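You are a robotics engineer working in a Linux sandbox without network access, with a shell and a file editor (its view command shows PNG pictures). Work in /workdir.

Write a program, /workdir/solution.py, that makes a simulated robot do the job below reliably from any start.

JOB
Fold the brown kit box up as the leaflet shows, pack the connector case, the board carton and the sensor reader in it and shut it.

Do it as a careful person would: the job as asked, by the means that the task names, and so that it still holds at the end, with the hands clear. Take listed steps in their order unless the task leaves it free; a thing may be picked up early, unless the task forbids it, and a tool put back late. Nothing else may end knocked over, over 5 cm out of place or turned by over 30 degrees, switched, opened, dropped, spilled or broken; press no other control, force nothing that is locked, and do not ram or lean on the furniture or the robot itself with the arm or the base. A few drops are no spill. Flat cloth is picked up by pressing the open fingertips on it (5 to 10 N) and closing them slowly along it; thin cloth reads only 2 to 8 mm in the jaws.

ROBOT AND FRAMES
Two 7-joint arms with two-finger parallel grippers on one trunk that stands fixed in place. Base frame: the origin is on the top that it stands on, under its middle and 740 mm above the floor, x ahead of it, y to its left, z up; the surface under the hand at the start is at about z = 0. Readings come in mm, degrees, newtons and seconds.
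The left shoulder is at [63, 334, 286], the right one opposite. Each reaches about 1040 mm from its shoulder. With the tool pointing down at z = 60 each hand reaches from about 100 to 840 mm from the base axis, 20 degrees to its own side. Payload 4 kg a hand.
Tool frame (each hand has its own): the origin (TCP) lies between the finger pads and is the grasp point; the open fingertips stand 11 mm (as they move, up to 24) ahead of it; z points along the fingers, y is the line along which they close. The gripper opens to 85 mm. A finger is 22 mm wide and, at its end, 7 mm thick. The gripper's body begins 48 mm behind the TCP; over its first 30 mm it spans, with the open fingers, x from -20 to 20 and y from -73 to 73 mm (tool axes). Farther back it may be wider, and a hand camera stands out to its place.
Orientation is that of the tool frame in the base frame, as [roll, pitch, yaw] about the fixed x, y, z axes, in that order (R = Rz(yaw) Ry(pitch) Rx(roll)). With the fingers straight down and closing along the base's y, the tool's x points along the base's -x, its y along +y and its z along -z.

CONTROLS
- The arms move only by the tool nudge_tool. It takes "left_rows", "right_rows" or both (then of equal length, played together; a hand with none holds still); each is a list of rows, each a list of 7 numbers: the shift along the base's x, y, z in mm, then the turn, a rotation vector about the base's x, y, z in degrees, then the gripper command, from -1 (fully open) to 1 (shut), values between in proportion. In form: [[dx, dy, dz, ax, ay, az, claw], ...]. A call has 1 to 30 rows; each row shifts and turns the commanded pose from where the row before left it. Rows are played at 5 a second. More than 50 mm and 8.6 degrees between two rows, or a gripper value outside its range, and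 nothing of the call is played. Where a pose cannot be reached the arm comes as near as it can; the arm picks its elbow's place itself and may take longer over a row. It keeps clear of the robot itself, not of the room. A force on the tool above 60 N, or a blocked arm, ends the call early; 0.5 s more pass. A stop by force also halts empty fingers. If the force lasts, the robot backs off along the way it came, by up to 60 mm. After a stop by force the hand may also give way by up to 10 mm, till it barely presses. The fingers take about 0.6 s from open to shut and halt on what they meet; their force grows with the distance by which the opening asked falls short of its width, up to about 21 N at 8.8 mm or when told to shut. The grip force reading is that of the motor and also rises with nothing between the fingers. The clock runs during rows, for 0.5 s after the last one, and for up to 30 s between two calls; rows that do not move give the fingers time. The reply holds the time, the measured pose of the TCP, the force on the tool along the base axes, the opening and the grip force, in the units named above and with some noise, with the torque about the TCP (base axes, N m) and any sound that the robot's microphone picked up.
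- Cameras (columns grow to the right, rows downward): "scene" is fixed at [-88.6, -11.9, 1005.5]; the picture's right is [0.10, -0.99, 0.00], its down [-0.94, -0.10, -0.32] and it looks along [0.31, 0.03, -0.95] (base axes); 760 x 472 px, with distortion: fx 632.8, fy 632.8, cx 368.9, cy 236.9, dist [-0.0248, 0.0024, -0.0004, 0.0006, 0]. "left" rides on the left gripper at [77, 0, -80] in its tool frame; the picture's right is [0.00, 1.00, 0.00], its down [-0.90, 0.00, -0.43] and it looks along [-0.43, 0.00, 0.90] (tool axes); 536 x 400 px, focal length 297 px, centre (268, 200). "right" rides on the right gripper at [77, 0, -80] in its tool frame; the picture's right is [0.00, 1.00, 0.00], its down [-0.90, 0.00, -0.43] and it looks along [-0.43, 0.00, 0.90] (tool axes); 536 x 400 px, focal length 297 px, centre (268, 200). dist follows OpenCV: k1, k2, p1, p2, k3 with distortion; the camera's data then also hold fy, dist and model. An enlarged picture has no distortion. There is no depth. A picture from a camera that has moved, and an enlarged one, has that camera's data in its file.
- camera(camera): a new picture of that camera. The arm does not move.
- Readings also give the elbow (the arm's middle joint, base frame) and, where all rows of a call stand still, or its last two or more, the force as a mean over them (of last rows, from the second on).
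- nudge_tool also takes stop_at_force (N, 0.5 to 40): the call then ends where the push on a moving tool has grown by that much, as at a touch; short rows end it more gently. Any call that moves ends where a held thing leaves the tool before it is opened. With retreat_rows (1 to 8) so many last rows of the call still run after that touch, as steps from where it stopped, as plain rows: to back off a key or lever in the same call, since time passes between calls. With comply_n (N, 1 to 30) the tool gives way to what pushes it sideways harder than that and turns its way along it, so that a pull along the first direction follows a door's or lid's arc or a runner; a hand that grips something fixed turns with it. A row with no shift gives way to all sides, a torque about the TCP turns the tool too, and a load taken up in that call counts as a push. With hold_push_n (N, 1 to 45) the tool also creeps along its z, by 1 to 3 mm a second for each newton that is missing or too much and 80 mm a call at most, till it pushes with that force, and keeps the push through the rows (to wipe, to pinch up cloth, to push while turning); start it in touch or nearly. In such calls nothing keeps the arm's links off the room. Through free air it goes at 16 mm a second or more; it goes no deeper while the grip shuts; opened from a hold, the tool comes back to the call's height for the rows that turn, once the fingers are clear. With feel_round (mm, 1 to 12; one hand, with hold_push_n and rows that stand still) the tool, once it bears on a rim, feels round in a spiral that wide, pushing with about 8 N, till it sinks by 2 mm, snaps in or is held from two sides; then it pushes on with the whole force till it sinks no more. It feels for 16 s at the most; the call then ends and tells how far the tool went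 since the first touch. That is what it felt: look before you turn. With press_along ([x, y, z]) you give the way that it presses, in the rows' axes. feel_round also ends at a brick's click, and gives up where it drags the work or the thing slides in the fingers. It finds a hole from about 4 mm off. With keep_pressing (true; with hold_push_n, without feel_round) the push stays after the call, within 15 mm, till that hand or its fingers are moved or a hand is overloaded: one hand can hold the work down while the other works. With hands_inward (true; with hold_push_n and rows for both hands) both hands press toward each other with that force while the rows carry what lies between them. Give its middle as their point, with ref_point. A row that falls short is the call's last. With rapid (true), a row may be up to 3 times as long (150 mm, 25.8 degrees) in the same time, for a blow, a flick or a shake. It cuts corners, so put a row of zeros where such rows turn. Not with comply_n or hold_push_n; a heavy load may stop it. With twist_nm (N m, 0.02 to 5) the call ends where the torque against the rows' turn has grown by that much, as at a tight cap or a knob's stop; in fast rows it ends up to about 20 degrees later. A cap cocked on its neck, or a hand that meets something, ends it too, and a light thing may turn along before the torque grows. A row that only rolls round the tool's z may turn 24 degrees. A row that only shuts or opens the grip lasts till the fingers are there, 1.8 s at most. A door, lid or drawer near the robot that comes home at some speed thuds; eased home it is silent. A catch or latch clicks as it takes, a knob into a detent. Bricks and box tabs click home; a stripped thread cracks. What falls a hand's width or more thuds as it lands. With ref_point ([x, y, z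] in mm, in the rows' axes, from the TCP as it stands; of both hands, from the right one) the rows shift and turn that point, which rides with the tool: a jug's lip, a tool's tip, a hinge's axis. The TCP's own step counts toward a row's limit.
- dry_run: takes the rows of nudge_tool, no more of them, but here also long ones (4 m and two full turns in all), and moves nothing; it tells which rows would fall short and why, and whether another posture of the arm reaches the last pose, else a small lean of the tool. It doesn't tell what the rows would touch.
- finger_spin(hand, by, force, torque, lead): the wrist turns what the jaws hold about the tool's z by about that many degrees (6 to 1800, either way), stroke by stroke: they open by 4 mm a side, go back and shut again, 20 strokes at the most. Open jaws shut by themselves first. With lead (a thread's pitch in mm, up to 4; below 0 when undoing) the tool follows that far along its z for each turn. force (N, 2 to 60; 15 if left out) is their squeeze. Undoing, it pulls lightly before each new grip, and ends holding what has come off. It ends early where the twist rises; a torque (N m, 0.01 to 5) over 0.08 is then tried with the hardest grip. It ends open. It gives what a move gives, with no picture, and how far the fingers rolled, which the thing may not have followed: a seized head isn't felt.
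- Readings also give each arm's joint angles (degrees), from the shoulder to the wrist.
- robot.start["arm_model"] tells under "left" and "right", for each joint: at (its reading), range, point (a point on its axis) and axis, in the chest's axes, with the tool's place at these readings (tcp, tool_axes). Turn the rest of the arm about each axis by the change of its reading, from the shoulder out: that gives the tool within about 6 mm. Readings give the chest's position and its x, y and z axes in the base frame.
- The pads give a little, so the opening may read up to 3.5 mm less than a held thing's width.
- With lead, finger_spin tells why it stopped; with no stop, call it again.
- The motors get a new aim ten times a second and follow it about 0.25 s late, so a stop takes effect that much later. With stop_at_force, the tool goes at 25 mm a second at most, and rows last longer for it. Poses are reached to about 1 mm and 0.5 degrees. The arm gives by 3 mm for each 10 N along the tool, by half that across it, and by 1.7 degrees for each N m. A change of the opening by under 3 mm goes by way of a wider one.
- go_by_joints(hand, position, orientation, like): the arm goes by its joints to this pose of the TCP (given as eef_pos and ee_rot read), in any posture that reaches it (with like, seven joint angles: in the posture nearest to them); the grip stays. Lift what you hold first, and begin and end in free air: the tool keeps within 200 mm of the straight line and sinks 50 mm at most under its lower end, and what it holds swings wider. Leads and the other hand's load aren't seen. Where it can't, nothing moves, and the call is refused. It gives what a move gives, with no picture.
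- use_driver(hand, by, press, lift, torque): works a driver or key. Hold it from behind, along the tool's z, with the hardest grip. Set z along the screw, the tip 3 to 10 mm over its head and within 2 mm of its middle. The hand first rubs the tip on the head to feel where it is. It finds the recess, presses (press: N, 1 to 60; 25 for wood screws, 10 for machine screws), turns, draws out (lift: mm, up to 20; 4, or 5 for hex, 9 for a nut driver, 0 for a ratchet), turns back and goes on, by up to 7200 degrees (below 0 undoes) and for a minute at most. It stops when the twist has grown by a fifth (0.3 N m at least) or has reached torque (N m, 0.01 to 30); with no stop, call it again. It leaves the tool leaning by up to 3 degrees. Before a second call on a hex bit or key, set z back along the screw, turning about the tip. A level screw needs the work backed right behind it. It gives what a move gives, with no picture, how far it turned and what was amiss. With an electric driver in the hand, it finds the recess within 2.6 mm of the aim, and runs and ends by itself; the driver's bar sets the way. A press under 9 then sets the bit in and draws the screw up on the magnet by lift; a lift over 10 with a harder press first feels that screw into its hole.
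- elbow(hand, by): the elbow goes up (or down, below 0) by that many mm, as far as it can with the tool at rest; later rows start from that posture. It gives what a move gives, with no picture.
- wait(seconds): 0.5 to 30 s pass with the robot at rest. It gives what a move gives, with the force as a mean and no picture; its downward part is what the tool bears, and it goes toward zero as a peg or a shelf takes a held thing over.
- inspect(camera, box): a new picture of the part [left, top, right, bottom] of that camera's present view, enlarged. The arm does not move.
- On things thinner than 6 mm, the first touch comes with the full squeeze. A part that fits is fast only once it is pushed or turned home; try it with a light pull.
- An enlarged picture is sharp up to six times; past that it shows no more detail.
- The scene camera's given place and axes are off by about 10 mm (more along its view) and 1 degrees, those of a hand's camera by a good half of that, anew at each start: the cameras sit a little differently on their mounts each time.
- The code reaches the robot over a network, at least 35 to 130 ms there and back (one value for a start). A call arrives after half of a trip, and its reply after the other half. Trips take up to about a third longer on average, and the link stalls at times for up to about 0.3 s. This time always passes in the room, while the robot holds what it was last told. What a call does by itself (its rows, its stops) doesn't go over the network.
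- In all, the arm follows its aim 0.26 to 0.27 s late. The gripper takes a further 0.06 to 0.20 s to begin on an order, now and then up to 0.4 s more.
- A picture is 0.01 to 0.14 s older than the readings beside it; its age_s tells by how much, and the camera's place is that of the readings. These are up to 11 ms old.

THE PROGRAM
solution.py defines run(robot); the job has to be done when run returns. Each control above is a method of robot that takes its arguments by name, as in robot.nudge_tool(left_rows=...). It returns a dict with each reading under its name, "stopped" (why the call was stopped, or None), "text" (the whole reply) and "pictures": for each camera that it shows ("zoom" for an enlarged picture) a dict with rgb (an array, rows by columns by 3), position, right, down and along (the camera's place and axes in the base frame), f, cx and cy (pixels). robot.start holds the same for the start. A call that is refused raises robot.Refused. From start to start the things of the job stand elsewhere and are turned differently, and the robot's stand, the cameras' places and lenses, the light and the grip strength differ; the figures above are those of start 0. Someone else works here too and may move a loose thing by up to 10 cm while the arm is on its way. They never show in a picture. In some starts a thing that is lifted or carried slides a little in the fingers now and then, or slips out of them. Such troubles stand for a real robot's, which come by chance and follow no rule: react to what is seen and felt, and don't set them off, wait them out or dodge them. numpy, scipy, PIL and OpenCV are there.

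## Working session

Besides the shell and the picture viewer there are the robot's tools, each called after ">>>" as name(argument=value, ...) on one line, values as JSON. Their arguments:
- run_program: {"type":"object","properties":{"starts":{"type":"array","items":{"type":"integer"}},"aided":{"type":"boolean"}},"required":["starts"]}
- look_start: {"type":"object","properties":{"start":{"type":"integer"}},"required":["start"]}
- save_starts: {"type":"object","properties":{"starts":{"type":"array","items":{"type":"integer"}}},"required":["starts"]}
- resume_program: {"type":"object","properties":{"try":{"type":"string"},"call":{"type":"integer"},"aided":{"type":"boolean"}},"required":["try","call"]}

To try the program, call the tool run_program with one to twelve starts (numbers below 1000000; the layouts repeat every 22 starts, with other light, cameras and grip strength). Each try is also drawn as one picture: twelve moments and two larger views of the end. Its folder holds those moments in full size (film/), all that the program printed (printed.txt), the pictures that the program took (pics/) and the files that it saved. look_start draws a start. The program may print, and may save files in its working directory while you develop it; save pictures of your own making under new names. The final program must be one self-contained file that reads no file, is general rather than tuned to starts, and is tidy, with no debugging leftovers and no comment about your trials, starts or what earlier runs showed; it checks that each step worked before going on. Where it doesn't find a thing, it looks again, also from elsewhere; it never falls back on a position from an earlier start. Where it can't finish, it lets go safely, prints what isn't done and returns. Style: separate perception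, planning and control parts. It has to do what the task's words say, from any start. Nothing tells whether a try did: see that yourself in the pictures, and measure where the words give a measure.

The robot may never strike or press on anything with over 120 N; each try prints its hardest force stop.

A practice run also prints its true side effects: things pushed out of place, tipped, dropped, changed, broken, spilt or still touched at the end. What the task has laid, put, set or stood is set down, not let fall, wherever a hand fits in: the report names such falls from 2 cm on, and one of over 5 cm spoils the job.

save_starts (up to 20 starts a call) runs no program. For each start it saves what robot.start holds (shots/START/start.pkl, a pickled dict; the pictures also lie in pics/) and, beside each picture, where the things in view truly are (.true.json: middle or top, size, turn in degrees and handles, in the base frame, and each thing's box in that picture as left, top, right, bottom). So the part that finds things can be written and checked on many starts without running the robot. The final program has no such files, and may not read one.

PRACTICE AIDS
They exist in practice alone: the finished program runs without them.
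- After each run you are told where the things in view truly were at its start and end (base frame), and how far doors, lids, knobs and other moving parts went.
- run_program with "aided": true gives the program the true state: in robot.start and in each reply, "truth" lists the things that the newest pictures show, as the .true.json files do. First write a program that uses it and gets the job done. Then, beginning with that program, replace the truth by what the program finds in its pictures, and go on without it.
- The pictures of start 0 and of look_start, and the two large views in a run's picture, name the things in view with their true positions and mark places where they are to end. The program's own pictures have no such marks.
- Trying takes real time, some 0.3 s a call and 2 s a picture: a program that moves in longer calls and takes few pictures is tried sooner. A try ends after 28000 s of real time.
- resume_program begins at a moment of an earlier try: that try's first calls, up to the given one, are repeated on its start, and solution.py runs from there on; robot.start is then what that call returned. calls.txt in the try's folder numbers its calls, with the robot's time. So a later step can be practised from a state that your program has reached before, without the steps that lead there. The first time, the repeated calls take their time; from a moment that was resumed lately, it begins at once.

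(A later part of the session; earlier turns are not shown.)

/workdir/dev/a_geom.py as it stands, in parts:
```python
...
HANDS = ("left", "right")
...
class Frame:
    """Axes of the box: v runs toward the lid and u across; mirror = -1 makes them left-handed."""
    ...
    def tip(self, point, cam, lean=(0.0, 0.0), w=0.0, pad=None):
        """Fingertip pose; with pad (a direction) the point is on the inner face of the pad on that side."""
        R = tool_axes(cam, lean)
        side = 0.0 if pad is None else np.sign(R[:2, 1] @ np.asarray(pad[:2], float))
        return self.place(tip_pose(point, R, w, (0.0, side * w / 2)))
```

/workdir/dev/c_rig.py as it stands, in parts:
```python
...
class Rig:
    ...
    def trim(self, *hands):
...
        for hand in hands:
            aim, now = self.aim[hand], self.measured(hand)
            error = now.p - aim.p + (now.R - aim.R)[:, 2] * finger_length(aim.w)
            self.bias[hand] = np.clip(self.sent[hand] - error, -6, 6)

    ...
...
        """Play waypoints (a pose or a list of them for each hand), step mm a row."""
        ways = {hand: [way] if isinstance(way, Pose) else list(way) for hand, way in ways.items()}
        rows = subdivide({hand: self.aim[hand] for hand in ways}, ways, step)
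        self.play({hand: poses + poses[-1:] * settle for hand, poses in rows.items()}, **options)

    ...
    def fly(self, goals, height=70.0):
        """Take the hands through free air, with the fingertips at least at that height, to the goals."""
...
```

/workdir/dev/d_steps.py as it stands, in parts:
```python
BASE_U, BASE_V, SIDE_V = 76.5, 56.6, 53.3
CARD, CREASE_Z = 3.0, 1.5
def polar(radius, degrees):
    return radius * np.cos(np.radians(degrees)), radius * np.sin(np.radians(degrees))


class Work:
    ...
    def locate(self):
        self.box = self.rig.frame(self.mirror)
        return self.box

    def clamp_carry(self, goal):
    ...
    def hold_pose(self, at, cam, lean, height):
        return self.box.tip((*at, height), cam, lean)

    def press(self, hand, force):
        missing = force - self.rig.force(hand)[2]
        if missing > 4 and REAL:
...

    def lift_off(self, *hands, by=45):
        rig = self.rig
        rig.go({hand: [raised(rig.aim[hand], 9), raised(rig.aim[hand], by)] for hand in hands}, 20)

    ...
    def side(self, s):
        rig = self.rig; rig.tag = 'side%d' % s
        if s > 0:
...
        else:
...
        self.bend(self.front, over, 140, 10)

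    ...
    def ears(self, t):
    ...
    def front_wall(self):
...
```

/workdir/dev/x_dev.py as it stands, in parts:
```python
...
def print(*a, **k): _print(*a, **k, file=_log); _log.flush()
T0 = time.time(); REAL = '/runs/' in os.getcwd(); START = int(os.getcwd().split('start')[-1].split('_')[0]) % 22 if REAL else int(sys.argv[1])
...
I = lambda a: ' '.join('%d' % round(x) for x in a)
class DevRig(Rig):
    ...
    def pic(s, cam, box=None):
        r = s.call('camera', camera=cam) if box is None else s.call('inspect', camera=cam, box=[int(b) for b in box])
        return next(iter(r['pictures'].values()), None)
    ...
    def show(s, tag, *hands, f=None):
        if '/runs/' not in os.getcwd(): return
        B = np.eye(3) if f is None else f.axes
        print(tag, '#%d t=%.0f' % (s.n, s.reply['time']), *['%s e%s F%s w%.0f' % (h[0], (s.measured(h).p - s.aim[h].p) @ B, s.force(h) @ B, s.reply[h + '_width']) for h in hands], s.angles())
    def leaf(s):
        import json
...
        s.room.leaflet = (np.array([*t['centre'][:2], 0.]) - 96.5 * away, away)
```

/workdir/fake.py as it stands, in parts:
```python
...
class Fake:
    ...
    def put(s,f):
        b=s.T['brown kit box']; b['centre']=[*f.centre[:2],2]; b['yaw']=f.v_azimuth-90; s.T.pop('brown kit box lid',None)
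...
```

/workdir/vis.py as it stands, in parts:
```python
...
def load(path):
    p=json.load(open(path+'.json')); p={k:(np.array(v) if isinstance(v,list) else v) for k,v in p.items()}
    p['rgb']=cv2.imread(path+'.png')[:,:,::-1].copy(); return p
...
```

```bash
cd /workdir; cat dev/c_rig.py dev/x_dev.py dev/d_steps.py dev/e5.py
```

```text
# --------------------------------------------------------------------------
# Control
# --------------------------------------------------------------------------

def between(a, b, t):
    return Pose(a.p + t * (b.p - a.p), turn(t * turn_vector(b.R @ a.R.T)) @ a.R, a.w + t * (b.w - a.w))


def subdivide(starts, ways, step, max_turn=8.0):
    """One pose a row for each hand; the hands reach their n-th waypoints together."""
    rows = {hand: [] for hand in ways}
    last = dict(starts)
    for i in range(max(len(way) for way in ways.values())):
        goal = {hand: way[min(i, len(way) - 1)] for hand, way in ways.items()}
        size = max(max(np.linalg.norm(goal[h].p - last[h].p) / step,
                       np.linalg.norm(turn_vector(goal[h].R @ last[h].R.T)) / max_turn) for h in ways)
        count = max(1, int(np.ceil(size - 1e-6)))
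        for hand in ways:
            rows[hand] += [between(last[hand], goal[hand], (k + 1) / count) for k in range(count)]
        last.update(goal)
    return rows


Forecast = namedtuple("Forecast", "slack clearance q")


class Rig:
    """Moves the hands along waypoints and keeps track of what they were last told."""

    def __init__(self, robot):
        self.robot, self.reply = robot, robot.start
        chest = np.array(robot.start["chest position"], float)
        self.arms = {hand: Arm(self.arm_model(hand), chest) for hand in HANDS}
        self.room = Room()
        self.aim = {hand: self.measured(hand) for hand in HANDS}
        self.bias = {hand: np.zeros(3) for hand in HANDS}  # added to the aim to make up for sag
        self.sent = {hand: np.zeros(3) for hand in HANDS}  # the part of the bias that the robot has had

    def arm_model(self, hand):
        return self.robot.start["arm_model"][hand]

    def measured(self, hand):
        R = Rotation.from_euler("xyz", self.reply[hand + "_ee_rot"], degrees=True).as_matrix()
        width = float(np.clip(self.reply[hand + "_width"], 0, FULL_OPENING))
        return Pose(np.array(self.reply[hand + "_eef_pos"], float), R, width)

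    def force(self, hand):
        return np.array(self.reply[hand + "_ft_force"], float)

    def joints(self):
        return {hand: np.array(self.reply[hand + "_joint angles"], float) for hand in HANDS}

    def call(self, name, **arguments):
        reply = getattr(self.robot, name)(**arguments)
        if "left_eef_pos" in reply:
            self.reply = reply
        return reply

    def trim(self, *hands):
        """In free air: make up, from the next move on, for how far the fingertips are off their aim."""
        for hand in hands:
            aim, now = self.aim[hand], self.measured(hand)
            error = now.p - aim.p + (now.R - aim.R)[:, 2] * finger_length(aim.w)
            self.bias[hand] = np.clip(self.sent[hand] - error, -6, 6)

    def forecast(self, rows, q=None, widths=None):
        """Least joint slack and clearance along rows of poses, and the joint angles at their end."""
        q = dict(q or self.joints())
        widths = widths or {hand: self.aim[hand].w for hand in HANDS}
        bodies = {hand: self.arms[hand].spheres(q[hand], widths[hand]) for hand in HANDS}
        slack = clearance = np.inf
        for i in range(len(next(iter(rows.values())))):
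            for hand, poses in rows.items():
                arm = self.arms[hand]
                q[hand] = arm.follow(q[hand], poses[i])
                if q[hand] is None:
                    return Forecast(-np.inf, -np.inf, None)
                bodies[hand] = arm.spheres(q[hand], poses[i].w)
                slack = min(slack, arm.slack(q[hand]))
                clearance = min(clearance, own_clearance(self.arms, self.room, hand, bodies[hand]))
            clearance = min(clearance, gap(bodies["left"], bodies["right"]))
        return Forecast(slack, clearance, q)

    def go(self, ways, step=39.0, settle=0, **options):
        """Play waypoints (a pose or a list of them for each hand), step mm a row."""
        ways = {hand: [way] if isinstance(way, Pose) else list(way) for hand, way in ways.items()}
        rows = subdivide({hand: self.aim[hand] for hand in ways}, ways, step)
        self.play({hand: poses + poses[-1:] * settle for hand, poses in rows.items()}, **options)

    def play(self, rows, **options):
        count = len(next(iter(rows.values())))
        for first in range(0, count, 30):
            steps = {}
            for hand, poses in rows.items():
                poses = ([self.aim[hand]._replace(p=self.aim[hand].p + self.sent[hand])]
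                         + [pose._replace(p=pose.p + self.bias[hand]) for pose in poses[first:first + 30]])
                self.sent[hand] = self.bias[hand]
                steps[hand + "_rows"] = [
                    [*map(float, b.p - a.p), *map(float, turn_vector(b.R @ a.R.T)),
                     float(np.clip(1 - 2 * b.w / FULL_OPENING, -1, 1))] for a, b in zip(poses, poses[1:])]
            reply = self.call("nudge_tool", **steps, **options)
            self.aim.update({hand: poses[first:first + 30][-1] for hand, poses in rows.items()})
            if reply["stopped"] or "out of reach" in reply["text"]:
                for hand in HANDS:
                    self.aim[hand] = self.measured(hand)._replace(w=self.aim[hand].w)
                    self.bias[hand] = self.sent[hand] = np.zeros(3)
                raise Fault(reply["stopped"] or "a pose was out of reach")

    def swing(self, hand, pose, q):
        """Move one arm by its joints."""
        self.call("go_by_joints", hand=hand, position=[float(a) for a in pose.p], like=[float(a) for a in q],
                  orientation=[float(a) for a in Rotation.from_matrix(pose.R).as_euler("xyz", degrees=True)])
        self.aim[hand] = pose._replace(w=self.aim[hand].w)
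        self.bias[hand] = self.sent[hand] = np.zeros(3)
        if self.reply["stopped"]:
            self.aim[hand] = self.measured(hand)._replace(w=self.aim[hand].w)
            raise Fault(self.reply["stopped"])

    def fly(self, goals, height=70.0):
        """Take the hands through free air, with the fingertips at least at that height, to the goals."""
        def aloft(pose):
            return raised(pose, max(0.0, height + 24 - pose.p[2]))
        self.bias.update({hand: np.zeros(3) for hand in goals})
        above = {hand: aloft(goal) for hand, goal in goals.items()}
        postures = {hand: self.arms[hand].posture(pose) for hand, pose in above.items()}
        if any(q is None for q in postures.values()):
            raise Fault("a pose is out of reach")
        rows = subdivide(self.aim, {hand: [aloft(self.aim[hand]), above[hand], goals[hand]] for hand in goals}, 39.0)
        slack, clearance, q = self.forecast(rows)
        if slack > 2 and clearance > 5 and all(np.abs(q[h] - postures[h])[[0, 2]].max() < 10 for h in goals):
            return self.play(rows)
        if any(self.aim[hand].p[2] < height + 22 for hand in goals):
            self.go({hand: aloft(self.aim[hand]) for hand in goals})
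        widths = {hand: max(self.aim[hand].w, goals.get(hand, self.aim[hand]).w) for hand in HANDS}
        for hand, pose, q in route(self.arms, self.room, self.joints(), self.aim, above, widths, height):
            self.swing(hand, pose, q)
        self.go(goals)


# ---- dev only ----
import os, sys, time, pickle
np.set_printoptions(precision=1, suppress=True, linewidth=200)
_log = open('log.txt', 'w') if '/runs/' in os.getcwd() else sys.stdout
_print = print
def print(*a, **k): _print(*a, **k, file=_log); _log.flush()
T0 = time.time(); REAL = '/runs/' in os.getcwd(); START = int(os.getcwd().split('start')[-1].split('_')[0]) % 22 if REAL else int(sys.argv[1])
VERBOSE = False
I = lambda a: ' '.join('%d' % round(x) for x in a)
class DevRig(Rig):
    def __init__(s, robot):
        super().__init__(robot); s.truth = {}; s.n = 0; s.note(robot.start); s.tag = ''; s.quiet = 4 if REAL else 12
        for h in HANDS:
            if s.aim[h].w < 3: s.aim[h] = s.aim[h]._replace(w=0.0)
    def arm_model(s, hand):
        m = s.robot.start.get('arm_model') or pickle.load(open('/workdir/shots/6/start.pkl', 'rb'))['arm_model']
        return m[hand]
    def note(s, r):
        for t in r.get('truth', []) or []: s.truth[t['name'].replace('brown kit box ', '')] = dict(t, n=s.n)
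    def call(s, name, **k):
        r = super().call(name, **k); s.n += 1; s.note(r)
        known = ('time', 'left_', 'right_', 'chest', 'stops so far', 'right joints', 'left joints', 'hardest')
        extra = [l for l in r['text'].split('\n') if l and not l.startswith(known)]
        if extra and name not in ('inspect', 'camera'): print('  #%d' % s.n, [e[:170].split('; the commanded')[0] for e in extra])
        return r
    def play(s, rows, **o):
        f = s.forecast(rows)
        if f.clearance < s.quiet or f.slack < 4:
            print('  !%s #%d clear %.0f slack %.0f' % (s.tag, s.n + 1, f.clearance, f.slack), *([] if f.q is None else ['| %s %s' % (h[0], I(f.q[h])) for h in rows]), s.why(rows))
        if (f.clearance < -8 or f.slack < -3) and '/runs/' in os.getcwd(): raise Fault('forecast')
        super().play(rows, **o)
    def swing(s, h, pose, q):
        t = s.reply['time']; super().swing(h, pose, q)
        d = np.abs(s.joints()[h] - q).max()
        if d > 5 or not REAL or VERBOSE: print('  swing', s.tag, h[0], I(pose.p), '|', I(q), '| dq %.0f dt %.1f' % (d, s.reply['time'] - t))
    def why(s, rows):
        q = s.joints(); B = {h: s.arms[h].spheres(q[h], s.aim[h].w) for h in HANDS}; worst = (1e9,)
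        def g(n, a, b, i):
            d = np.linalg.norm(a[:, None, :3] - b[None, :, :3], axis=2) - a[:, 3:] - b[:, 3]; k = np.unravel_index(d.argmin(), d.shape)
            return (round(d.min()), n, 'row%d' % i, int(k[0]), int(k[1]))
        for i in range(len(next(iter(rows.values())))):
            for h, P in rows.items():
                q[h] = s.arms[h].follow(q[h], P[i])
                if q[h] is None: return 'noik %s row%d' % (h, i)
                B[h] = s.arms[h].spheres(q[h], P[i].w)
                worst = min(worst, g(h + '-post', B[h], s.room.post, i), g(h + '-col', B[h][:-13], s.arms[h].column, i), g(h + '-ocol', B[h], s.arms[other(h)].column, i), (round(s.room.clearance(B[h])) + .5, h + '-leaf/lamp', 'row%d' % i))
            worst = min(worst, g('l-r', B['left'], B['right'], i))
        return ' '.join(map(str, worst[1:]))
    def pic(s, cam, box=None):
        r = s.call('camera', camera=cam) if box is None else s.call('inspect', camera=cam, box=[int(b) for b in box])
        return next(iter(r['pictures'].values()), None)
    def frame(s, mirror):
        b = s.truth['brown kit box']; c = np.array(b['centre'], float); a = b['yaw'] + 90
        if 'lid' in s.truth and 'back wall' in s.truth and s.truth['back wall']['n'] == s.n:
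            d = np.array(s.truth['back wall']['pivot']) - c
            if d @ heading(a) < 0: a += 180
        return Frame(c, a, mirror)
    def angles(s):
        b = s.truth['brown kit box']
        return ' '.join('%s=%d%s' % (''.join(w[0] for w in n.split()), round(t['now']), '' if t['n'] == s.n else '?') for n, t in sorted(s.truth.items()) if 'now' in t and abs(t['now']) > 2) + ' | %s y%d t%d' % (I(b['centre']), b['yaw'], b['tilt'])
    def show(s, tag, *hands, f=None):
        if '/runs/' not in os.getcwd(): return
        B = np.eye(3) if f is None else f.axes
        print(tag, '#%d t=%.0f' % (s.n, s.reply['time']), *['%s e%s F%s w%.0f' % (h[0], (s.measured(h).p - s.aim[h].p) @ B, s.force(h) @ B, s.reply[h + '_width']) for h in hands], s.angles())
    def leaf(s):
        import json
        t = [t for t in json.load(open('/workdir/shots/%d/pics/000_scene.true.json' % START))['things'] if t['name'] == 'box leaflet'][0]; away = heading(t['yaw'] + 90)
        s.room.leaflet = (np.array([*t['centre'][:2], 0.]) - 96.5 * away, away)


BASE_U, BASE_V, SIDE_V = 76.5, 56.6, 53.3
CARD, CREASE_Z = 3.0, 1.5


def polar(radius, degrees):
    return radius * np.cos(np.radians(degrees)), radius * np.sin(np.radians(degrees))


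class Work:
    def __init__(self, rig, mirror):
        self.rig, self.mirror = rig, mirror
        self.front, self.lid = ("right", "left") if mirror > 0 else ("left", "right")

    def locate(self):
        self.box = self.rig.frame(self.mirror)
        return self.box

    def clamp_carry(self, goal):
        rig, box = self.rig, self.locate()
        grips = {self.front: (1, 0, (0, 0)), self.lid: (-1, 0, (0, -14))}

        def poses(frame, reach, height):
            found = {}
            for hand, (s, cam, _) in grips.items():
                point = (s * (102 + PAD_HALF_WIDTH + reach), 157, height)
                lean = rig.arms[hand].ease(frame.world(point)) @ frame.axes[:2, :2]
                found[hand] = frame.tip(point, cam, (s * min(s * lean[0], 2), lean[1]))
            return found
        rig.room.lamp = 500; rig.fly(poses(box, 8, 40), 110); rig.room.lamp = LAMP_DISTANCE
        rig.go(poses(box, 8, 8))
        rig.go(poses(box, 8, 0.5), 3, 1); rig.show('down', *HANDS, f=box)
        rig.go(poses(box, -4, 0.5), 3, 1); rig.show('clamp', *HANDS, f=box)
        path = []
        foot, away = rig.room.leaflet
        for t in np.linspace(0, 1, 11)[1:]:
            frame = Frame(box.centre + t * (goal.centre - box.centre), box.v_azimuth + t * wrap(goal.v_azimuth - box.v_azimuth), self.mirror)
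            over = ((frame.world([[55, 228.5, 0], [-55, 228.5, 0], [125, 170, 0], [-125, 170, 0]]) - foot) @ away).max() + 10
            path.append(poses(Frame(frame.centre - max(over, 0) * away, frame.v_azimuth, self.mirror), -4, 1.0))
        rig.go({hand: [p[hand] for p in path] for hand in HANDS}, 15, 1); rig.show('carried', *HANDS, f=goal)
        rig.go(poses(goal, 6, 1.0), 4)
        rig.go(poses(goal, 8, 50))

    def hold_pose(self, at, cam, lean, height):
        return self.box.tip((*at, height), cam, lean)

    def press(self, hand, force):
        missing = force - self.rig.force(hand)[2]
        if missing > 4 and REAL:
            self.rig.go({hand: raised(self.rig.aim[hand], -min(missing / 2.2, 6))}, 4)

    def lift_off(self, *hands, by=45):
        rig = self.rig
        rig.go({hand: [raised(rig.aim[hand], 9), raised(rig.aim[hand], by)] for hand in hands}, 20)

    def fold(self, folder, out, crease, length, cam, lean, along, hold, preload, sink, along2=None, lift_to=60, relax=0.05):
        """Lift a flat panel by its edge and bend it over; out: azimuth from crease to edge."""
        rig, box, holder = self.rig, self.locate(), other(folder)
        n, e = heading(out), heading(out + 90)

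        def finger(reach, height, along=along):
            return box.tip(n * (crease + reach + PAD_HALF_WIDTH) + e * along + UP * height, cam, lean)
        rig.fly({holder: self.hold_pose(*hold, 50), folder: finger(length + 7, 50)})
        rig.go({holder: self.hold_pose(*hold, 9), folder: finger(length + 7, 6)}, 20)
        rig.trim(*HANDS)
        rig.go({holder: self.hold_pose(*hold, -10), folder: finger(length + 7, -min(sink, 2))}, 5, 1); rig.show('down', holder, folder, f=box)
        self.press(holder, 28)
        rig.go({folder: finger(length - preload, -sink)}, 4, 1); rig.show('edge', holder, folder, f=box)
        if REAL and -rig.force(folder) @ box.axes @ n > -preload * 0.6: raise Fault('no edge')
        arc = [finger(polar(length - preload + relax * a, a)[0], 1.5 - sink + polar(0.86 * length + 0.03 * a, a)[1])
               for a in range(5, lift_to + 1, 5)]
        rig.go({folder: arc}, length / 8); rig.show('lifted', folder, f=box)
        if REAL and -rig.force(folder) @ box.axes @ n > -0.8: raise Fault('slipped')
        radius = 0.64 * length
        along2 = along if along2 is None else along2

        def over(a):
            reach, height = polar(radius, a)
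            return finger(reach + CREASE_Z * np.sin(np.radians(a)), height + CREASE_Z * (1 - np.cos(np.radians(a))),
                          np.interp(a, (60, 100), (along, along2)))
        return finger, over

    def bend(self, folder, over, angle, dwell, back_to=75):
        rig = self.rig
        rig.go({folder: [over(a) for a in np.linspace(70, angle, 7)]}, 6, dwell); rig.show('over', folder, f=self.box)
        rig.go({folder: [over(a) for a in np.linspace(angle, back_to, 4)[1:]]}, 12)
        self.lift_off(*HANDS); rig.show('rest')

    def side(self, s):
        rig = self.rig; rig.tag = 'side%d' % s
        if s > 0:
            _, over = self.fold(self.front, 0, BASE_U, 39, 180, (2, 0), -20, ((-40, 20), 180, (-6, 12)), 9.5, 3, along2=-40)
        else:
            _, over = self.fold(self.front, 180, BASE_U, 39, 0, (0, 0), 32, ((40, 10), 0, (14, 12)), 6.5, 1, along2=42)
        self.bend(self.front, over, 140, 10)

    def ear(self, hand, s, t, cam, lean0, lean1, angle=155):
        rig, box = self.rig, self.box; rig.tag = 'ear%d%d' % (s, t)
        R = tool_axes(cam)

        def finger(a, height=9.0, off=0.0):
            lean = np.array(lean0) + np.clip((a - 40) / 50, 0, 1) * (np.array(lean1) - lean0)
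            along, normal = np.array([-s * np.sin(np.radians(a)), t * np.cos(np.radians(a)), 0]), np.array([s * np.cos(np.radians(a)), t * np.sin(np.radians(a)), 0])
            support = PAD_HALF_WIDTH * abs(normal @ R[:, 0]) + 10 * abs(normal @ R[:, 1])
            return box.tip(np.array([s * 81, t * SIDE_V, height]) + np.interp(a, (0, 90), (35, 29)) * along + (CREASE_Z + support + off) * normal, cam, lean)
        rig.fly({hand: finger(0, 55, 16)}, 58)
        rig.go({hand: finger(0, 9, 14)}, 25); rig.trim(hand)
        rig.go({hand: [finger(a) for a in np.linspace(0, angle, 11)]}, 8, 5); rig.show('ear', hand, f=box)
        rig.go({hand: [finger(angle - 25), finger(100, 14), finger(75, 22), finger(75, 58)]}, 18); rig.show('rest')

    def ears(self, t):
        rig, box = self.rig, self.locate()
        hand = self.front if t < 0 else self.lid
        hold = ((0, 120), 0, (8, 0)) if t < 0 else ((0, -105), -90, (10, -2))
        rig.fly({other(hand): self.hold_pose(*hold, 50), hand: box.tip((-112, t * 88, 60), 0, (-12, 9) if t < 0 else (-7, -1))})
        rig.go({other(hand): self.hold_pose(*hold, 9)})
        rig.go({other(hand): self.hold_pose(*hold, -3)}, 4)
        self.ear(hand, -1, t, 0, *(((-12, 9), (-2, 3)) if t < 0 else ((-7, -1), (0, 0))))
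        self.ear(hand, 1, t, 90 * t, (7, 0), (2, 0))
        self.lift_off(other(hand))

    def front_wall(self):
        rig = self.rig; rig.tag = 'front'
        finger, over = self.fold(self.front, -90, BASE_V, 82, -90, (10, 0), -5, ((5, 25), 0, (8, 20)), 4, 1, lift_to=45, relax=-0.1, along2=-35)
        rig.go({self.front: [over(a) for a in (70, 80, 90)]}, 8, 2); rig.show('up', self.front, f=self.box)
        self.rig.pic('left')
        for a, (reach, height) in [(15, (-7, 64)), (35, (-16, 62)), (55, (-22, 56)), (75, (-27, 50)), (90, (-28, 44))]:
            rig.go({self.front: finger(reach, height, -35)}, 5, 1); rig.show('roll%d' % a, self.front, f=self.box); rig.pic('left'); print(rig.angles())
        rig.go({self.front: [finger(-20, 58, -35), finger(5, 66, -35), finger(20, 90, -35)]}, 10); self.lift_off(self.lid); rig.show('rest')

def run(robot):
    g = DevRig(robot); g.leaf(); w = Work(g, 1)
    goal = Frame((232, -30), 90, 1)
    if not REAL:
        g.tag = 'carry'; w.clamp_carry(goal); g.show('moved'); robot.put(goal)
    g.pic('scene')
    try:
        if not REAL: w.side(1); w.side(-1)
        w.ears(-1); g.pic('left'); w.ears(1); g.pic('scene'); g.pic('right')
        w.front_wall(); g.pic('left')
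    except Fault as e:
        import traceback; print('FAULT', e, [(f.name, f.lineno) for f in traceback.extract_tb(e.__traceback__)][1:4], {h: I(g.aim[h].p) for h in HANDS})
    print('real', time.time() - T0)
```

```bash
cd /workdir; ls runs; ls runs/023_start6 runs/023_start6/pics; cat runs/023_start6/log.txt | cut -c1-230; cat runs/023_start6/calls.txt | tail -50 | cut -c1-100; cat fake.py
```

```text
003_start8
004_start8
005_start8
006_start8
007_start8
008_start8
009_start8
010_start8
011_start8
012_start8
013_start8
014_start8
015_start8
016_start8
017_start7
018_start6
019_start6
020_start6
021_start6
022_start6
023_start6
runs/023_start6:
calls.txt
film
film.png
log.txt
pics
printed.txt
solution.py

runs/023_start6/pics:
054_left.json
054_left.png
055_scene.json
055_scene.png
072_left.json
072_left.png
092_scene.json
092_scene.png
093_right.json
093_right.png
  !ear-1-1 #6 clear 28 slack 4 | r 99 31 12 141 21 18 -109 right-post row0 23 14
  !ear-1-1 #7 clear 33 slack 3 | r 65 31 -5 133 19 18 -87 right-post row0 23 13
ear #7 t=114 r e[-0.9  1.4  1.2] F[0.6 0.4 0.6] w0 lfe=156 ls=67 rs=72? | 234 -33 2 y0 t0
rest #8 t=116 lfe=84 ls=66 rs=72? | 234 -33 2 y0 t0
ear #11 t=126 r e[-1.4 -0.4 -1.7] F[-0.5 -0.2  0.9] w0 lfe=84? ls=66? rfe=152 rs=66 | 234 -33 2 y0 t0
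rest #12 t=128 lfe=84? ls=66? rfe=81 rs=65 | 234 -33 2 y0 t0
ear #23 t=146 l e[-1.7 -0.6  1.2] F[ 1.5 -0.8  0.5] w0 lbe=157 lfe=84 ls=67 rfe=81 rs=65 | 234 -33 2 y0 t0
rest #24 t=148 lbe=84 lfe=84 ls=67 rfe=81 rs=65 | 234 -33 2 y0 t0
ear #28 t=158 l e[-0.5 -0.1 -2.5] F[-0.4 -0.5  0.5] w0 lbe=84 lfe=84 ls=67? rbe=154 rfe=81 rs=66 | 234 -33 2 y0 t0
rest #29 t=160 lbe=84 lfe=84 ls=67? rbe=82 rfe=81 rs=66 | 234 -33 2 y0 t0
  !front #38 clear 3 slack 5 | l 24 43 -28 131 -37 2 -7 | r 32 33 0 140 -19 17 -103 right-leaf/lamp row3
down #38 t=175 l e[-0.5  0.  10.3] F[-0.1  2.4 24.7] w0 r e[ 0.  -0.1  0.3] F[ 1.4 -2.8  5.2] w0 lbe=84 lfe=84 ls=67 rbe=82 rfe=81 rs=66 | 234 -33 1 y0 t0
edge #39 t=176 l e[-0.5  0.  10.3] F[-0.6  2.1 25. ] w0 r e[-1.1 -4.2  0.4] F[  2.7 -14.3   9. ] w0 lbe=84 lfe=84 ls=67 rbe=82 rfe=81 rs=66 | 234 -33 1 y0 t0
lifted #40 t=179 r e[ 0.3  2.  -2. ] F[-0.7 -0.2  0.7] w0 lbe=84 lfe=84 ls=67 rbe=82 rfe=81 rs=66 wt=17 | 234 -33 1 y0 t0
FAULT slipped [('front_wall', 636), ('fold', 585)] {'left': '242 0 16', 'right': '233 -153 76'}
real 244.64577198028564
28 86.6 s nudge_tool
29 87.9 s nudge_tool
30 89.6 s nudge_tool
31 91.3 s nudge_tool
32 94.3 s nudge_tool
33 99.0 s nudge_tool
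34 100.2 s nudge_tool
35 101.7 s nudge_tool
36 101.8 s camera
37 102.0 s camera
38 102.2 s camera
39 104.0 s nudge_tool
40 105.1 s nudge_tool
41 106.4 s nudge_tool
42 107.7 s nudge_tool
43 108.8 s nudge_tool
44 114.4 s nudge_tool
45 116.1 s nudge_tool
46 119.6 s nudge_tool
47 120.7 s nudge_tool
48 126.1 s nudge_tool
49 127.8 s nudge_tool
50 129.0 s nudge_tool
51 129.2 s camera
52 130.1 s nudge_tool
53 131.5 s go_by_joints
54 135.3 s go_by_joints
55 136.2 s nudge_tool
56 137.3 s nudge_tool
57 138.5 s nudge_tool
58 139.8 s nudge_tool
59 140.9 s nudge_tool
60 146.4 s nudge_tool
61 148.1 s nudge_tool
62 151.2 s go_by_joints
63 152.1 s nudge_tool
64 153.2 s nudge_tool
65 158.5 s nudge_tool
66 160.2 s nudge_tool
67 161.5 s nudge_tool
68 161.6 s camera
69 161.8 s camera
70 162.8 s nudge_tool
71 169.7 s go_by_joints
72 170.8 s go_by_joints
73 171.6 s nudge_tool
74 172.9 s nudge_tool
75 174.6 s nudge_tool
76 176.1 s nudge_tool
77 178.6 s nudge_tool
"""kinematic dry run: python3 fake.py START [func]"""
import sys,pickle,json,numpy as np
from scipy.spatial.transform import Rotation
G={}; exec(compile(open('/workdir/solution.py').read(),'solution.py','exec'),G)
class Fake:
    class Refused(Exception): pass
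    def __init__(s,n):
        st=pickle.load(open(f'/workdir/shots/{n}/start.pkl','rb')); s.T={}
        for c in('scene','left','right'):
            for t in json.load(open(f'/workdir/shots/{n}/pics/000_{c}.true.json'))['things']: s.T[t['name']]=t
        s.arms={h:G['Arm'](st['arm_model'][h],np.array(st['chest position'])) for h in G['HANDS']}
        s.q={h:np.array(st[h+'_joint angles']) for h in s.arms}; s.t=0; s.fake=True
        s.cmd={h:G['Pose'](*s.arms[h].forward(s.q[h])[:2],85.) for h in s.arms}
        s.start=dict(st,truth=list(s.T.values()))
    def reply(s):
        r={'time':s.t,'stopped':None,'text':'','pictures':{},'truth':list(s.T.values())}
        for h,c in s.cmd.items():
            r.update({h+'_eef_pos':c.p,h+'_ee_rot':Rotation.from_matrix(c.R).as_euler('xyz',degrees=True),h+'_width':c.w,h+'_ft_force':[0,0,0],h+'_joint angles':s.q[h]})
        return r
    def nudge_tool(s,left_rows=None,right_rows=None,**k):
        for h,rows in(('left',left_rows),('right',right_rows)):
            for r in rows or []:
                assert np.linalg.norm(r[:3])<=50 and np.linalg.norm(r[3:6])<=8.6
                c=s.cmd[h]; s.cmd[h]=G['Pose'](c.p+r[:3],G['turn'](r[3:6])@c.R,(1-r[6])*42.5)
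                q=s.arms[h].follow(s.q[h],s.cmd[h],40)
                if q is not None: s.q[h]=q
        s.t+=0.65+0.2*len(left_rows or right_rows); return s.reply()
    def go_by_joints(s,hand,position,orientation,like):
        s.q[hand]=np.array(like); s.cmd[hand]=G['Pose'](np.array(position),Rotation.from_euler('xyz',orientation,degrees=True).as_matrix(),s.cmd[hand].w); s.t+=3; return s.reply()
    def camera(s,**k): return s.reply()
    inspect=wait=camera
    def put(s,f):
        b=s.T['brown kit box']; b['centre']=[*f.centre[:2],2]; b['yaw']=f.v_azimuth-90; s.T.pop('brown kit box lid',None)
if __name__=='__main__':
    r=Fake(int(sys.argv[1])); G[sys.argv[2] if len(sys.argv)>2 else 'run'](r); print('sim time',round(r.t))
```

View /workdir/start0/pics/000_scene.png

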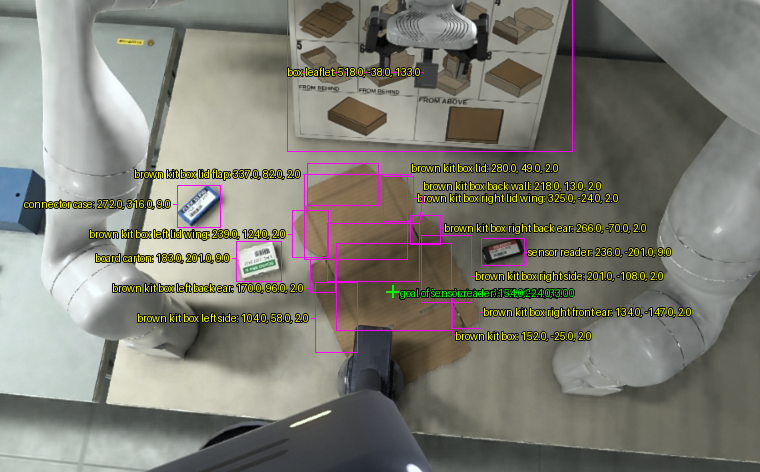

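```bash
cd /workdir; cat mont.py; python3 mont.py 2 700 runs/023_start6/pics/092_scene.png runs/023_start6/pics/093_right.png runs/023_start6/pics/072_left.png $(ls runs/023_start6/film/* | tail -1); ls runs/023_start6/film; ls v old
```

```text
import sys,cv2,numpy as np,glob
# usage: mont.py cols width files...
cols=int(sys.argv[1]); W=int(sys.argv[2]); fs=[f for a in sys.argv[3:] for f in sorted(glob.glob(a))]
ims=[]
for f in fs:
    im=cv2.imread(f); im=cv2.resize(im,(W,int(im.shape[0]*W/im.shape[1])),interpolation=cv2.INTER_AREA if W<im.shape[1] else cv2.INTER_CUBIC)
    cv2.putText(im,f.split('/')[-1][:-4],(3,14),0,0.5,(0,255,255),1); ims.append(im)
H=max(i.shape[0] for i in ims)
ims=[np.vstack([i,np.zeros((H-i.shape[0],W,3),np.uint8)]) for i in ims]
while len(ims)%cols: ims.append(np.zeros_like(ims[0]))
cv2.imwrite('/workdir/v/a.png',np.vstack([np.hstack(ims[k:k+cols]) for k in range(0,len(ims),cols)]))
00_43s.png
01_58s.png
02_65s.png
03_86s.png
04_99s.png
05_102s.png
06_114s.png
07_121s.png
08_135s.png
09_159s.png
10_162s.png
11_179s.png
old:
e1.py
e2.py
e3.py
e4.py
kin.py
lib0.py
steps.py
t1.py
t2.py

v:
a.png
m0.png
m12.png
m18.png
m6.png
```

View /workdir/v/a.png

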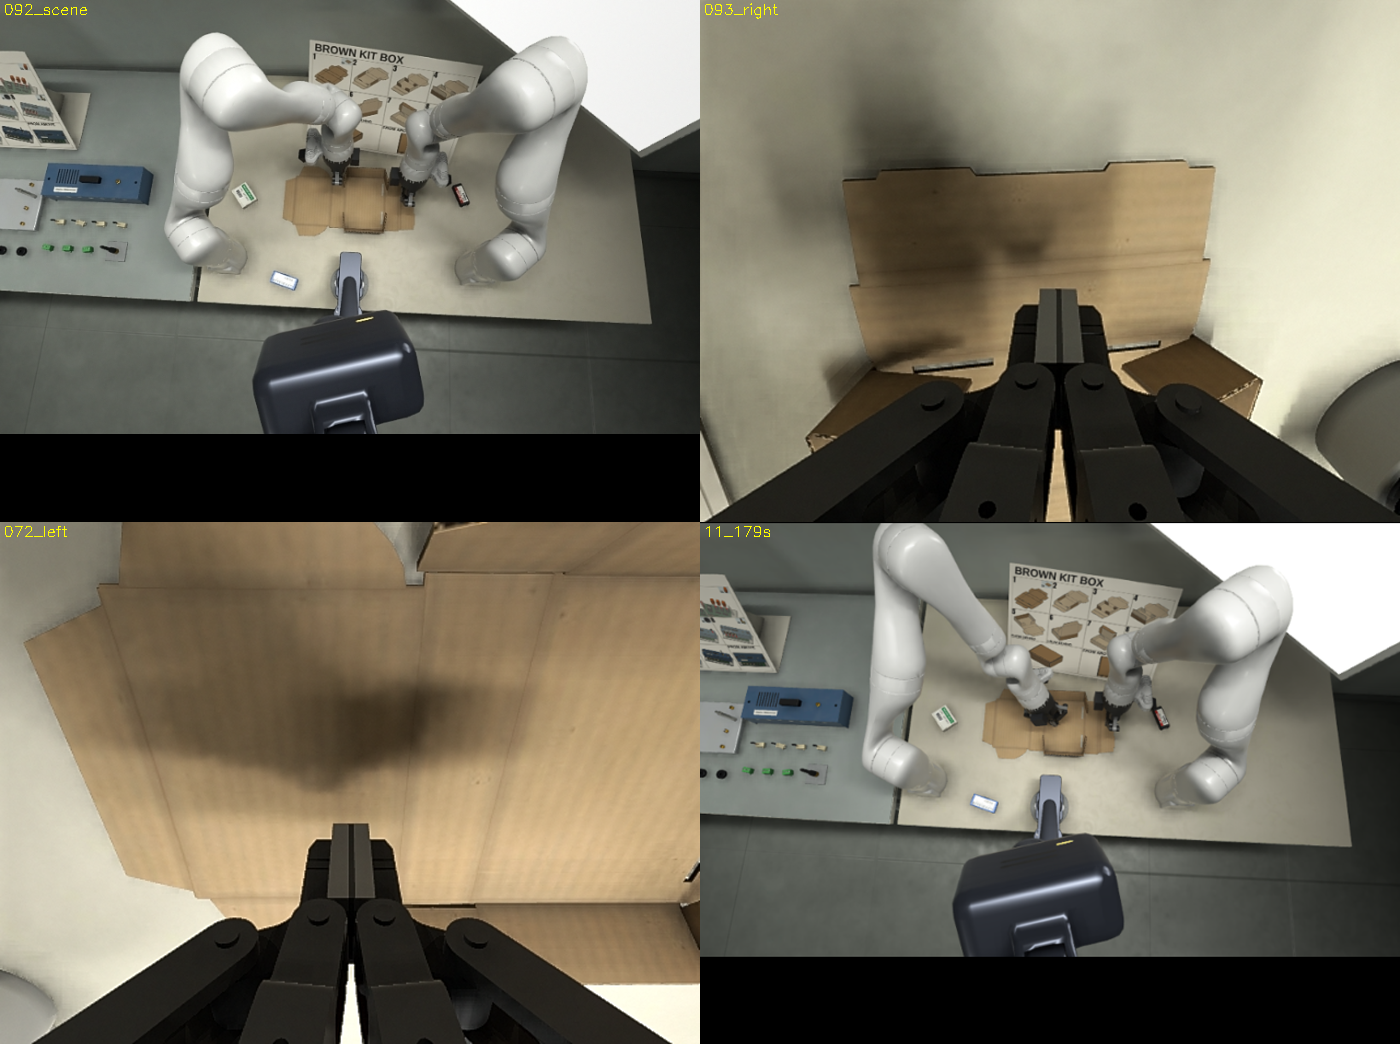

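```bash
cd /workdir; python3 -c "
import json
T={}
for n in (0,6):
  for c in('scene','left','right'):
    for t in json.load(open(f'shots/{n}/pics/000_{c}.true.json'))['things']: T[t['name']]=t
for k,t in T.items(): print({a:b for a,b in t.items() if a not in('box','px')})
" | cut -c1-420; grep -h "commanded" runs/*/printed.txt runs/*/log.txt 2>/dev/null | head -3 | cut -c1-400
```

```text
{'name': 'brown kit box', 'centre': [146.0, 22.0, 2.0], 'size': [153.0, 113.0, 3.0], 'yaw': -80.0, 'tilt': 0, 'foot_top_z': [0.0, 3.0]}
{'name': 'connector case', 'centre': [3.0, 176.0, 9.0], 'size': [32.0, 70.0, 17.0], 'yaw': -16.0, 'tilt': 0, 'foot_top_z': [0.0, 17.0]}
{'name': 'brown kit box inside', 'top': [147.0, 22.0, 3.0], 'size': [126.0, 76.0], 'yaw': -80.0}
{'name': 'board carton', 'centre': [238.0, 309.0, 9.0], 'size': [48.0, 62.0, 17.0], 'yaw': 127.0, 'tilt': 0, 'foot_top_z': [0.0, 17.0]}
{'name': 'sensor reader', 'centre': [267.0, -304.0, 9.0], 'size': [28.0, 66.0, 17.0], 'yaw': -68.0, 'tilt': 0, 'foot_top_z': [0.0, 17.0]}
{'name': 'box leaflet', 'centre': [483.0, -78.0, 133.0], 'size': [420.0, 193.0, 265.0], 'yaw': -97.0, 'tilt': 0, 'foot_top_z': [0.0, 265.0]}
{'name': 'brown kit box right lid wing', 'centre': [308.0, -38.0, 2.0], 'handles': [[318.0, -46.0, 2.0]], 'moves': 'turns', 'axis': [-0.99, -0.17, 0.0], 'pivot': [303.0, -25.0, 2.0], 'now': 0.0, 'shut_open': [90.0, 0.0]}
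{'name': 'brown kit box right back ear', 'centre': [236.0, -60.0, 2.0], 'handles': [[251.0, -53.0, 2.0]], 'moves': 'turns', 'axis': [0.17, -0.99, 0.0], 'pivot': [214.0, -65.0, 2.0], 'now': 0.0, 'shut_open': [90.0, 0.0]}
{'name': 'brown kit box lid flap', 'centre': [357.0, 57.0, 2.0], 'handles': [[364.0, 59.0, 2.0]], 'moves': 'turns', 'axis': [0.17, -0.99, 0.0], 'pivot': [342.0, 55.0, 2.0], 'now': 0.0, 'shut_open': [90.0, 0.0]}
{'name': 'brown kit box lid', 'centre': [291.0, 46.0, 2.0], 'moves': 'turns', 'axis': [0.17, -0.99, 0.0], 'pivot': [240.0, 38.0, 2.0], 'now': -0.0, 'shut_open': [90.0, 0.0]}
{'name': 'brown kit box back wall', 'centre': [221.0, 35.0, 2.0], 'moves': 'turns', 'axis': [0.17, -0.99, 0.0], 'pivot': [202.0, 31.0, 2.0], 'now': -0.0, 'shut_open': [90.0, 0.0]}
{'name': 'brown kit box right side', 'centre': [162.0, -73.0, 2.0], 'moves': 'turns', 'axis': [-0.99, -0.17, 0.0], 'pivot': [158.0, -54.0, 2.0], 'now': 0.0, 'shut_open': [90.0, 0.0]}
{'name': 'brown kit box left lid wing', 'centre': [279.0, 132.0, 2.0], 'handles': [[286.0, 142.0, 2.0]], 'moves': 'turns', 'axis': [0.99, 0.17, 0.0], 'pivot': [279.0, 117.0, 2.0], 'now': 0.0, 'shut_open': [90.0, 0.0]}
{'name': 'brown kit box left back ear', 'centre': [204.0, 129.0, 2.0], 'handles': [[222.0, 124.0, 2.0]], 'moves': 'turns', 'axis': [0.17, -0.99, 0.0], 'pivot': [182.0, 126.0, 2.0], 'now': 0.0, 'shut_open': [90.0, 0.0]}
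{'name': 'brown kit box right front ear', 'centre': [134.0, -147.0, 2.0], 'handles': [[116.0, -153.0, 2.0]], 'moves': 'turns', 'axis': [-0.5, 0.86, 0.0], 'pivot': [155.0, -136.0, 2.0], 'now': -0.0, 'shut_open': [90.0, 0.0]}
{'name': 'brown kit box left side', 'centre': [104.0, 58.0, 2.0], 'moves': 'turns', 'axis': [0.86, 0.5, 0.0], 'pivot': [114.0, 41.0, 2.0], 'now': 0.0, 'shut_open': [90.0, 0.0]}
{'name': 'hub hood', 'centre': [245.0, 725.0, 40.0], 'size': [276.0, 94.0, 81.0], 'yaw': -90.0, 'tilt': 0, 'foot_top_z': [0.0, 81.0]}
stopped in row 4 (right hand): the arm was blocked; the commanded pose is now the measured one
  #4 nudge_tool ["stopped in row 12 (right hand): the force on the tool changed by as much as was asked; the commanded pose now lies on the row's line, as far along as the tool got"]
  #6 nudge_tool ["stopped in row 9 (left hand): the force on the tool changed by as much as was asked; the commanded pose now lies on the row's line, as far along as the tool got"]
```

```bash
cd /workdir; python3 - <<'E'
s=open('dev/d_steps.py').read()
i=s.index('    def front_wall(self):')
s=s[:i]+'''    def front_wall(self):
        rig, box, hand, holder = self.rig, self.locate(), self.front, self.lid
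        rig.tag = 'front'
        hold = ((0, 22), 90, (8, 22))

        def pad(v, z, lean=7.0, w=50.0):
            return box.tip((0, v, z), 0, (0.5 * lean - 1, -lean), w, (0, -1))

        def swung(pivot, radius, a, height=None):
            return pad(pivot - polar(radius, a)[0], polar(radius if height is None else height, a)[1])
        rig.fly({holder: self.hold_pose(*hold, 50), hand: pad(-148, 50)})
        rig.go({holder: self.hold_pose(*hold, 9), hand: pad(-148, 6)}, 20)
        rig.trim(*HANDS)
        rig.go({holder: self.hold_pose(*hold, -10), hand: pad(-146, -0.5)}, 5, 1); rig.show('down', holder, hand, f=box)
        self.press(holder, 28)
        rig.go({hand: pad(-138.5 + 4.5, -0.5)}, 4, 1); rig.show('edge', holder, hand, f=box)
        for angles in ((5, 10, 15), (20, 25, 30, 35), (40, 45, 50, 55, 60)):
            rig.go({hand: [swung(-99.5, 34.5 + 0.03 * a, a, 35 + 0.04 * a) for a in angles]}, 5); rig.show('lift', hand, f=box)

        def over(a):
            out, up = np.array([-np.cos(np.radians(a)), np.sin(np.radians(a))]), np.array([-np.sin(np.radians(a)), -np.cos(np.radians(a))])
            v, z = np.array([-96, CREASE_Z]) + 7 * np.array([-np.cos(np.radians(a / 2)), np.sin(np.radians(a / 2))]) + 24 * out + CREASE_Z * up
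            return pad(v, z)
        rig.go({hand: [over(a) for a in (70, 85, 100)]}, 6); rig.show('over', hand, f=box)
        rig.go({hand: [over(a) for a in (115, 130, 145, 160, 175, 183)]}, 6, 6); rig.show('flat', hand, f=box)
        rig.go({hand: [over(a) for a in (150, 120, 90)] + [pad(-112, 24), pad(-112, 2)]}, 12); rig.show('roof', hand, f=box)
        rig.pic(holder); rig.pic(hand); print(rig.angles())
        rig.go({hand: pad(-102 + 4, 1.5)}, 4, 1); rig.show('edge', hand, f=box)

        def wall(a):
            reach, height = polar(np.interp(a, (0, 40, 70, 95), (41.5, 37, 34, 33)), a)
            return pad(-BASE_V - reach - CREASE_Z * np.sin(np.radians(a)), CREASE_Z + height, np.interp(a, (0, 40, 95), (7, 10, 30)))
        for angles in ((5, 10, 15, 20, 25), (30, 35, 40, 45, 50), (60, 70, 80, 92)):
            rig.go({hand: [wall(a) for a in angles]}, 5); rig.show('wall', hand, f=box)
        rig.go({hand: pad(-57, 34, 30, 30)}, 5, 3); rig.show('narrow', hand, f=box)
        for z, lean in ((28, 20), (21, 10), (14, 2)):
            rig.go({hand: pad(-57, z, lean, 30)}, 5); rig.show('push', hand, f=box)
        for w in (20, 12, 4):
            rig.go({hand: box.tip((0, -57 + max(w, 9) / 2, 14), 0, (0, 0), w)}, 5, 3); rig.show('shut', hand, f=box)
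        rig.pic(hand)
        rig.go({hand: box.tip((0, -52, 14), 0, (0, 0), 24)}, 5, 3); rig.show('open', hand, f=box)
        self.lift_off(*HANDS, by=60); rig.show('rest')
'''
open('dev/d_steps.py','w').write(s)
open('dev/e5.py','w').write('''
def run(robot):
    g = DevRig(robot); g.leaf(); w = Work(g, 1)
    goal = Frame((232, -30), 90, 1)
    if not REAL:
        g.tag = 'carry'; w.clamp_carry(goal); g.show('moved'); robot.put(goal)
    g.pic('scene')
    try:
        if not REAL: w.side(1); w.side(-1); w.ears(-1); w.ears(1); print('----')
        w.front_wall(); g.pic('left'); g.pic('right')
    except Fault as e:
        import traceback; print('FAULT', e, [(f.name, f.lineno) for f in traceback.extract_tb(e.__traceback__)][1:4], {h: I(g.aim[h].p) for h in HANDS})
    print('real', time.time() - T0)
''')
E
./mk.sh a_geom.py b_arm.py c_rig.py x_dev.py d_steps.py e5.py; python3 fake.py 6 | sed -n '/----/,$p' | cut -c1-200
```

```text
----
  swing front l 235 1 94 | 26 28 -24 131 -38 16 -100 | dq 0 dt 3.0
  swing front r 233 -156 94 | 38 15 3 142 -22 22 -16 | dq 0 dt 3.0
  !front #65 clear 28 slack 1 | l 25 31 -26 131 -40 12 -98 | r 35 20 -1 144 -26 16 -11 right-leaf/lamp row0
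  !front #66 clear -12 slack -1 | l 21 41 -32 133 -41 1 -94 | r 27 31 -12 146 -32 2 -5 right-leaf/lamp row2
  !front #67 clear -17 slack -1 | l 20 45 -34 133 -40 -3 -93 | r 26 32 -13 146 -32 0 -5 right-leaf/lamp row3
  !front #68 clear -13 slack -0 | r 30 32 -12 145 -33 1 -7 right-leaf/lamp row0
  !front #69 clear -1 slack 0 | r 32 30 -9 144 -33 4 -7 right-leaf/lamp row0
  !front #70 clear 9 slack 1 | r 36 27 -5 143 -32 9 -8 right-leaf/lamp row0
  !front #71 clear 25 slack 2 | r 41 24 -1 142 -31 13 -12 right-leaf/lamp row0
  !front #72 clear 30 slack 4 | r 45 26 1 139 -31 14 -15 l-r row5 2 9
  !front #73 clear 8 slack 6 | r 47 31 -2 137 -33 10 -16 l-r row10 2 9
  !front #74 clear 9 slack 3 | r 36 32 -8 142 -35 4 -9 l-r row0 2 9
 | 232 -30 2 y0 t0
  !front #77 clear 23 slack 3 | r 40 32 -6 140 -35 6 -10 right-leaf/lamp row0
  !front #79 clear -8 slack 6 | r 27 28 -15 139 -37 12 -4 right-leaf/lamp row4
  !front #80 clear -144 slack 6 | r -6 40 -41 139 -43 11 15 right-leaf/lamp row6
  !front #81 clear -161 slack 6 | r -10 42 -41 139 -42 10 18 right-leaf/lamp row2
  !front #82 clear -119 slack 6 | r 11 33 -28 139 -43 10 7 right-leaf/lamp row0
  !front #83 clear -33 slack 7 | r 42 29 -4 137 -37 13 -10 right-leaf/lamp row0
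  !front #84 clear -0 slack 9 | r 65 31 14 134 -30 17 -25 l-r row2 2 9
  !front #85 clear 3 slack 12 | r 69 31 17 133 -28 19 -27 l-r row0 2 9
  !front #86 clear 7 slack 11 | r 68 31 17 134 -28 19 -26 l-r row0 2 9
  !front #87 clear 9 slack 11 | r 68 31 17 134 -28 19 -26 l-r row0 2 9
  !front #89 clear 7 slack 11 | r 68 31 17 134 -28 19 -26 l-r row0 2 9
  !front #90 clear 7 slack 12 | l 25 31 -26 132 -41 12 -96 | r 77 22 28 131 -19 31 -34 l-r row0 2 9
real 4.177710056304932
sim time 169
```

```bash
cd /workdir; python3 - <<'E'
s=open('dev/d_steps.py').read()
s=s.replace("def pad(v, z, lean=7.0, w=50.0):\n            return box.tip((0, v, z), 0, (0.5 * lean - 1, -lean), w, (0, -1))","def pad(v, z, lean=(9.0, -5.0), w=55.0):\n            return box.tip((0, v, z), 0, lean, w, (0, -1))")
i=s.index('        def wall(a):')
s=s[:i]+'''        def wall(a):
            reach, height = polar(np.interp(a, (0, 40, 70, 95), (41.5, 37, 33, 29)), a)
            return pad(-BASE_V - reach - CREASE_Z * np.sin(np.radians(a)), CREASE_Z + height, np.array([9, -5]) * np.interp(a, (30, 90), (1, 0)))
        for angles in ((5, 10, 15, 20, 25), (30, 35, 40, 45, 50), (60, 70, 80, 92)):
            rig.go({hand: [wall(a) for a in angles]}, 5); rig.show('wall', hand, f=box)
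        rig.pic(hand); print(rig.angles())
        for w, z in ((38, 30), (36, 22), (30, 15), (20, 10), (12, 10), (2, 10)):
            rig.go({hand: box.tip((0, -57.5 + (max(w, 7) + 3) / 2, z), 0, (0, 0), w)}, 4, 2); rig.show('shut', hand, f=box)
        rig.pic(hand)
        rig.go({hand: box.tip((0, -52, 14), 0, (0, 0), 24)}, 5, 3); rig.show('open', hand, f=box)
        self.lift_off(*HANDS, by=60); rig.show('rest')
'''
s=s.replace("hold = ((0, 22), 90, (8, 22))","hold = ((0, 26), 90, (8, 22))")
open('dev/d_steps.py','w').write(s)
E
./mk.sh a_geom.py b_arm.py c_rig.py x_dev.py d_steps.py e5.py; python3 fake.py 6 | sed -n '/----/,$p' | cut -c1-200
```

```text
----
  swing front l 235 5 94 | 25 28 -24 131 -39 16 -99 | dq 0 dt 3.0
  swing front r 235 -152 94 | 37 19 4 136 -20 31 -15 | dq 0 dt 3.0
  !front #66 clear 0 slack 6 | l 20 41 -33 133 -41 1 -93 | r 31 32 -4 139 -28 16 -7 right-leaf/lamp row2
  !front #67 clear -3 slack 6 | l 19 45 -35 133 -41 -4 -92 | r 30 33 -5 139 -29 14 -7 right-leaf/lamp row3
  !front #68 clear 1 slack 6 | r 33 33 -4 138 -29 15 -8 right-leaf/lamp row0
  !front #69 clear 9 slack 7 | r 34 31 -3 138 -28 17 -9 right-leaf/lamp row0
  !front #73 clear 5 slack 12 | r 45 33 0 131 -28 22 -19 l-r row9 2 9
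  !front #74 clear 7 slack 9 | r 38 33 -3 136 -29 17 -12 l-r row0 2 9
 | 232 -30 2 y0 t0
  !front #79 clear 8 slack 13 | r 52 29 6 132 -25 23 -24 l-r row4 2 9
  !front #80 clear -16 slack 13 | r 69 30 15 130 -19 23 -38 l-r row7 2 9
 | 232 -30 2 y0 t0
  !front #82 clear -12 slack 14 | r 68 29 15 131 -19 22 -37 l-r row0 2 9
  !front #83 clear -7 slack 14 | r 67 30 14 131 -20 20 -36 l-r row0 2 9
  !front #84 clear -3 slack 13 | r 66 31 13 132 -21 19 -35 l-r row0 2 9
  !front #85 clear 4 slack 12 | r 65 32 12 133 -21 17 -34 l-r row0 2 9
  !front #86 clear 9 slack 12 | r 64 31 12 133 -21 17 -34 l-r row0 2 9
  !front #89 clear 11 slack 11 | r 64 31 12 134 -21 17 -34 l-r row0 2 9
  !front #90 clear 11 slack 12 | l 24 31 -26 132 -42 12 -95 | r 71 21 20 131 -14 31 -40 l-r row0 2 9
real 4.306188344955444
sim time 168
```

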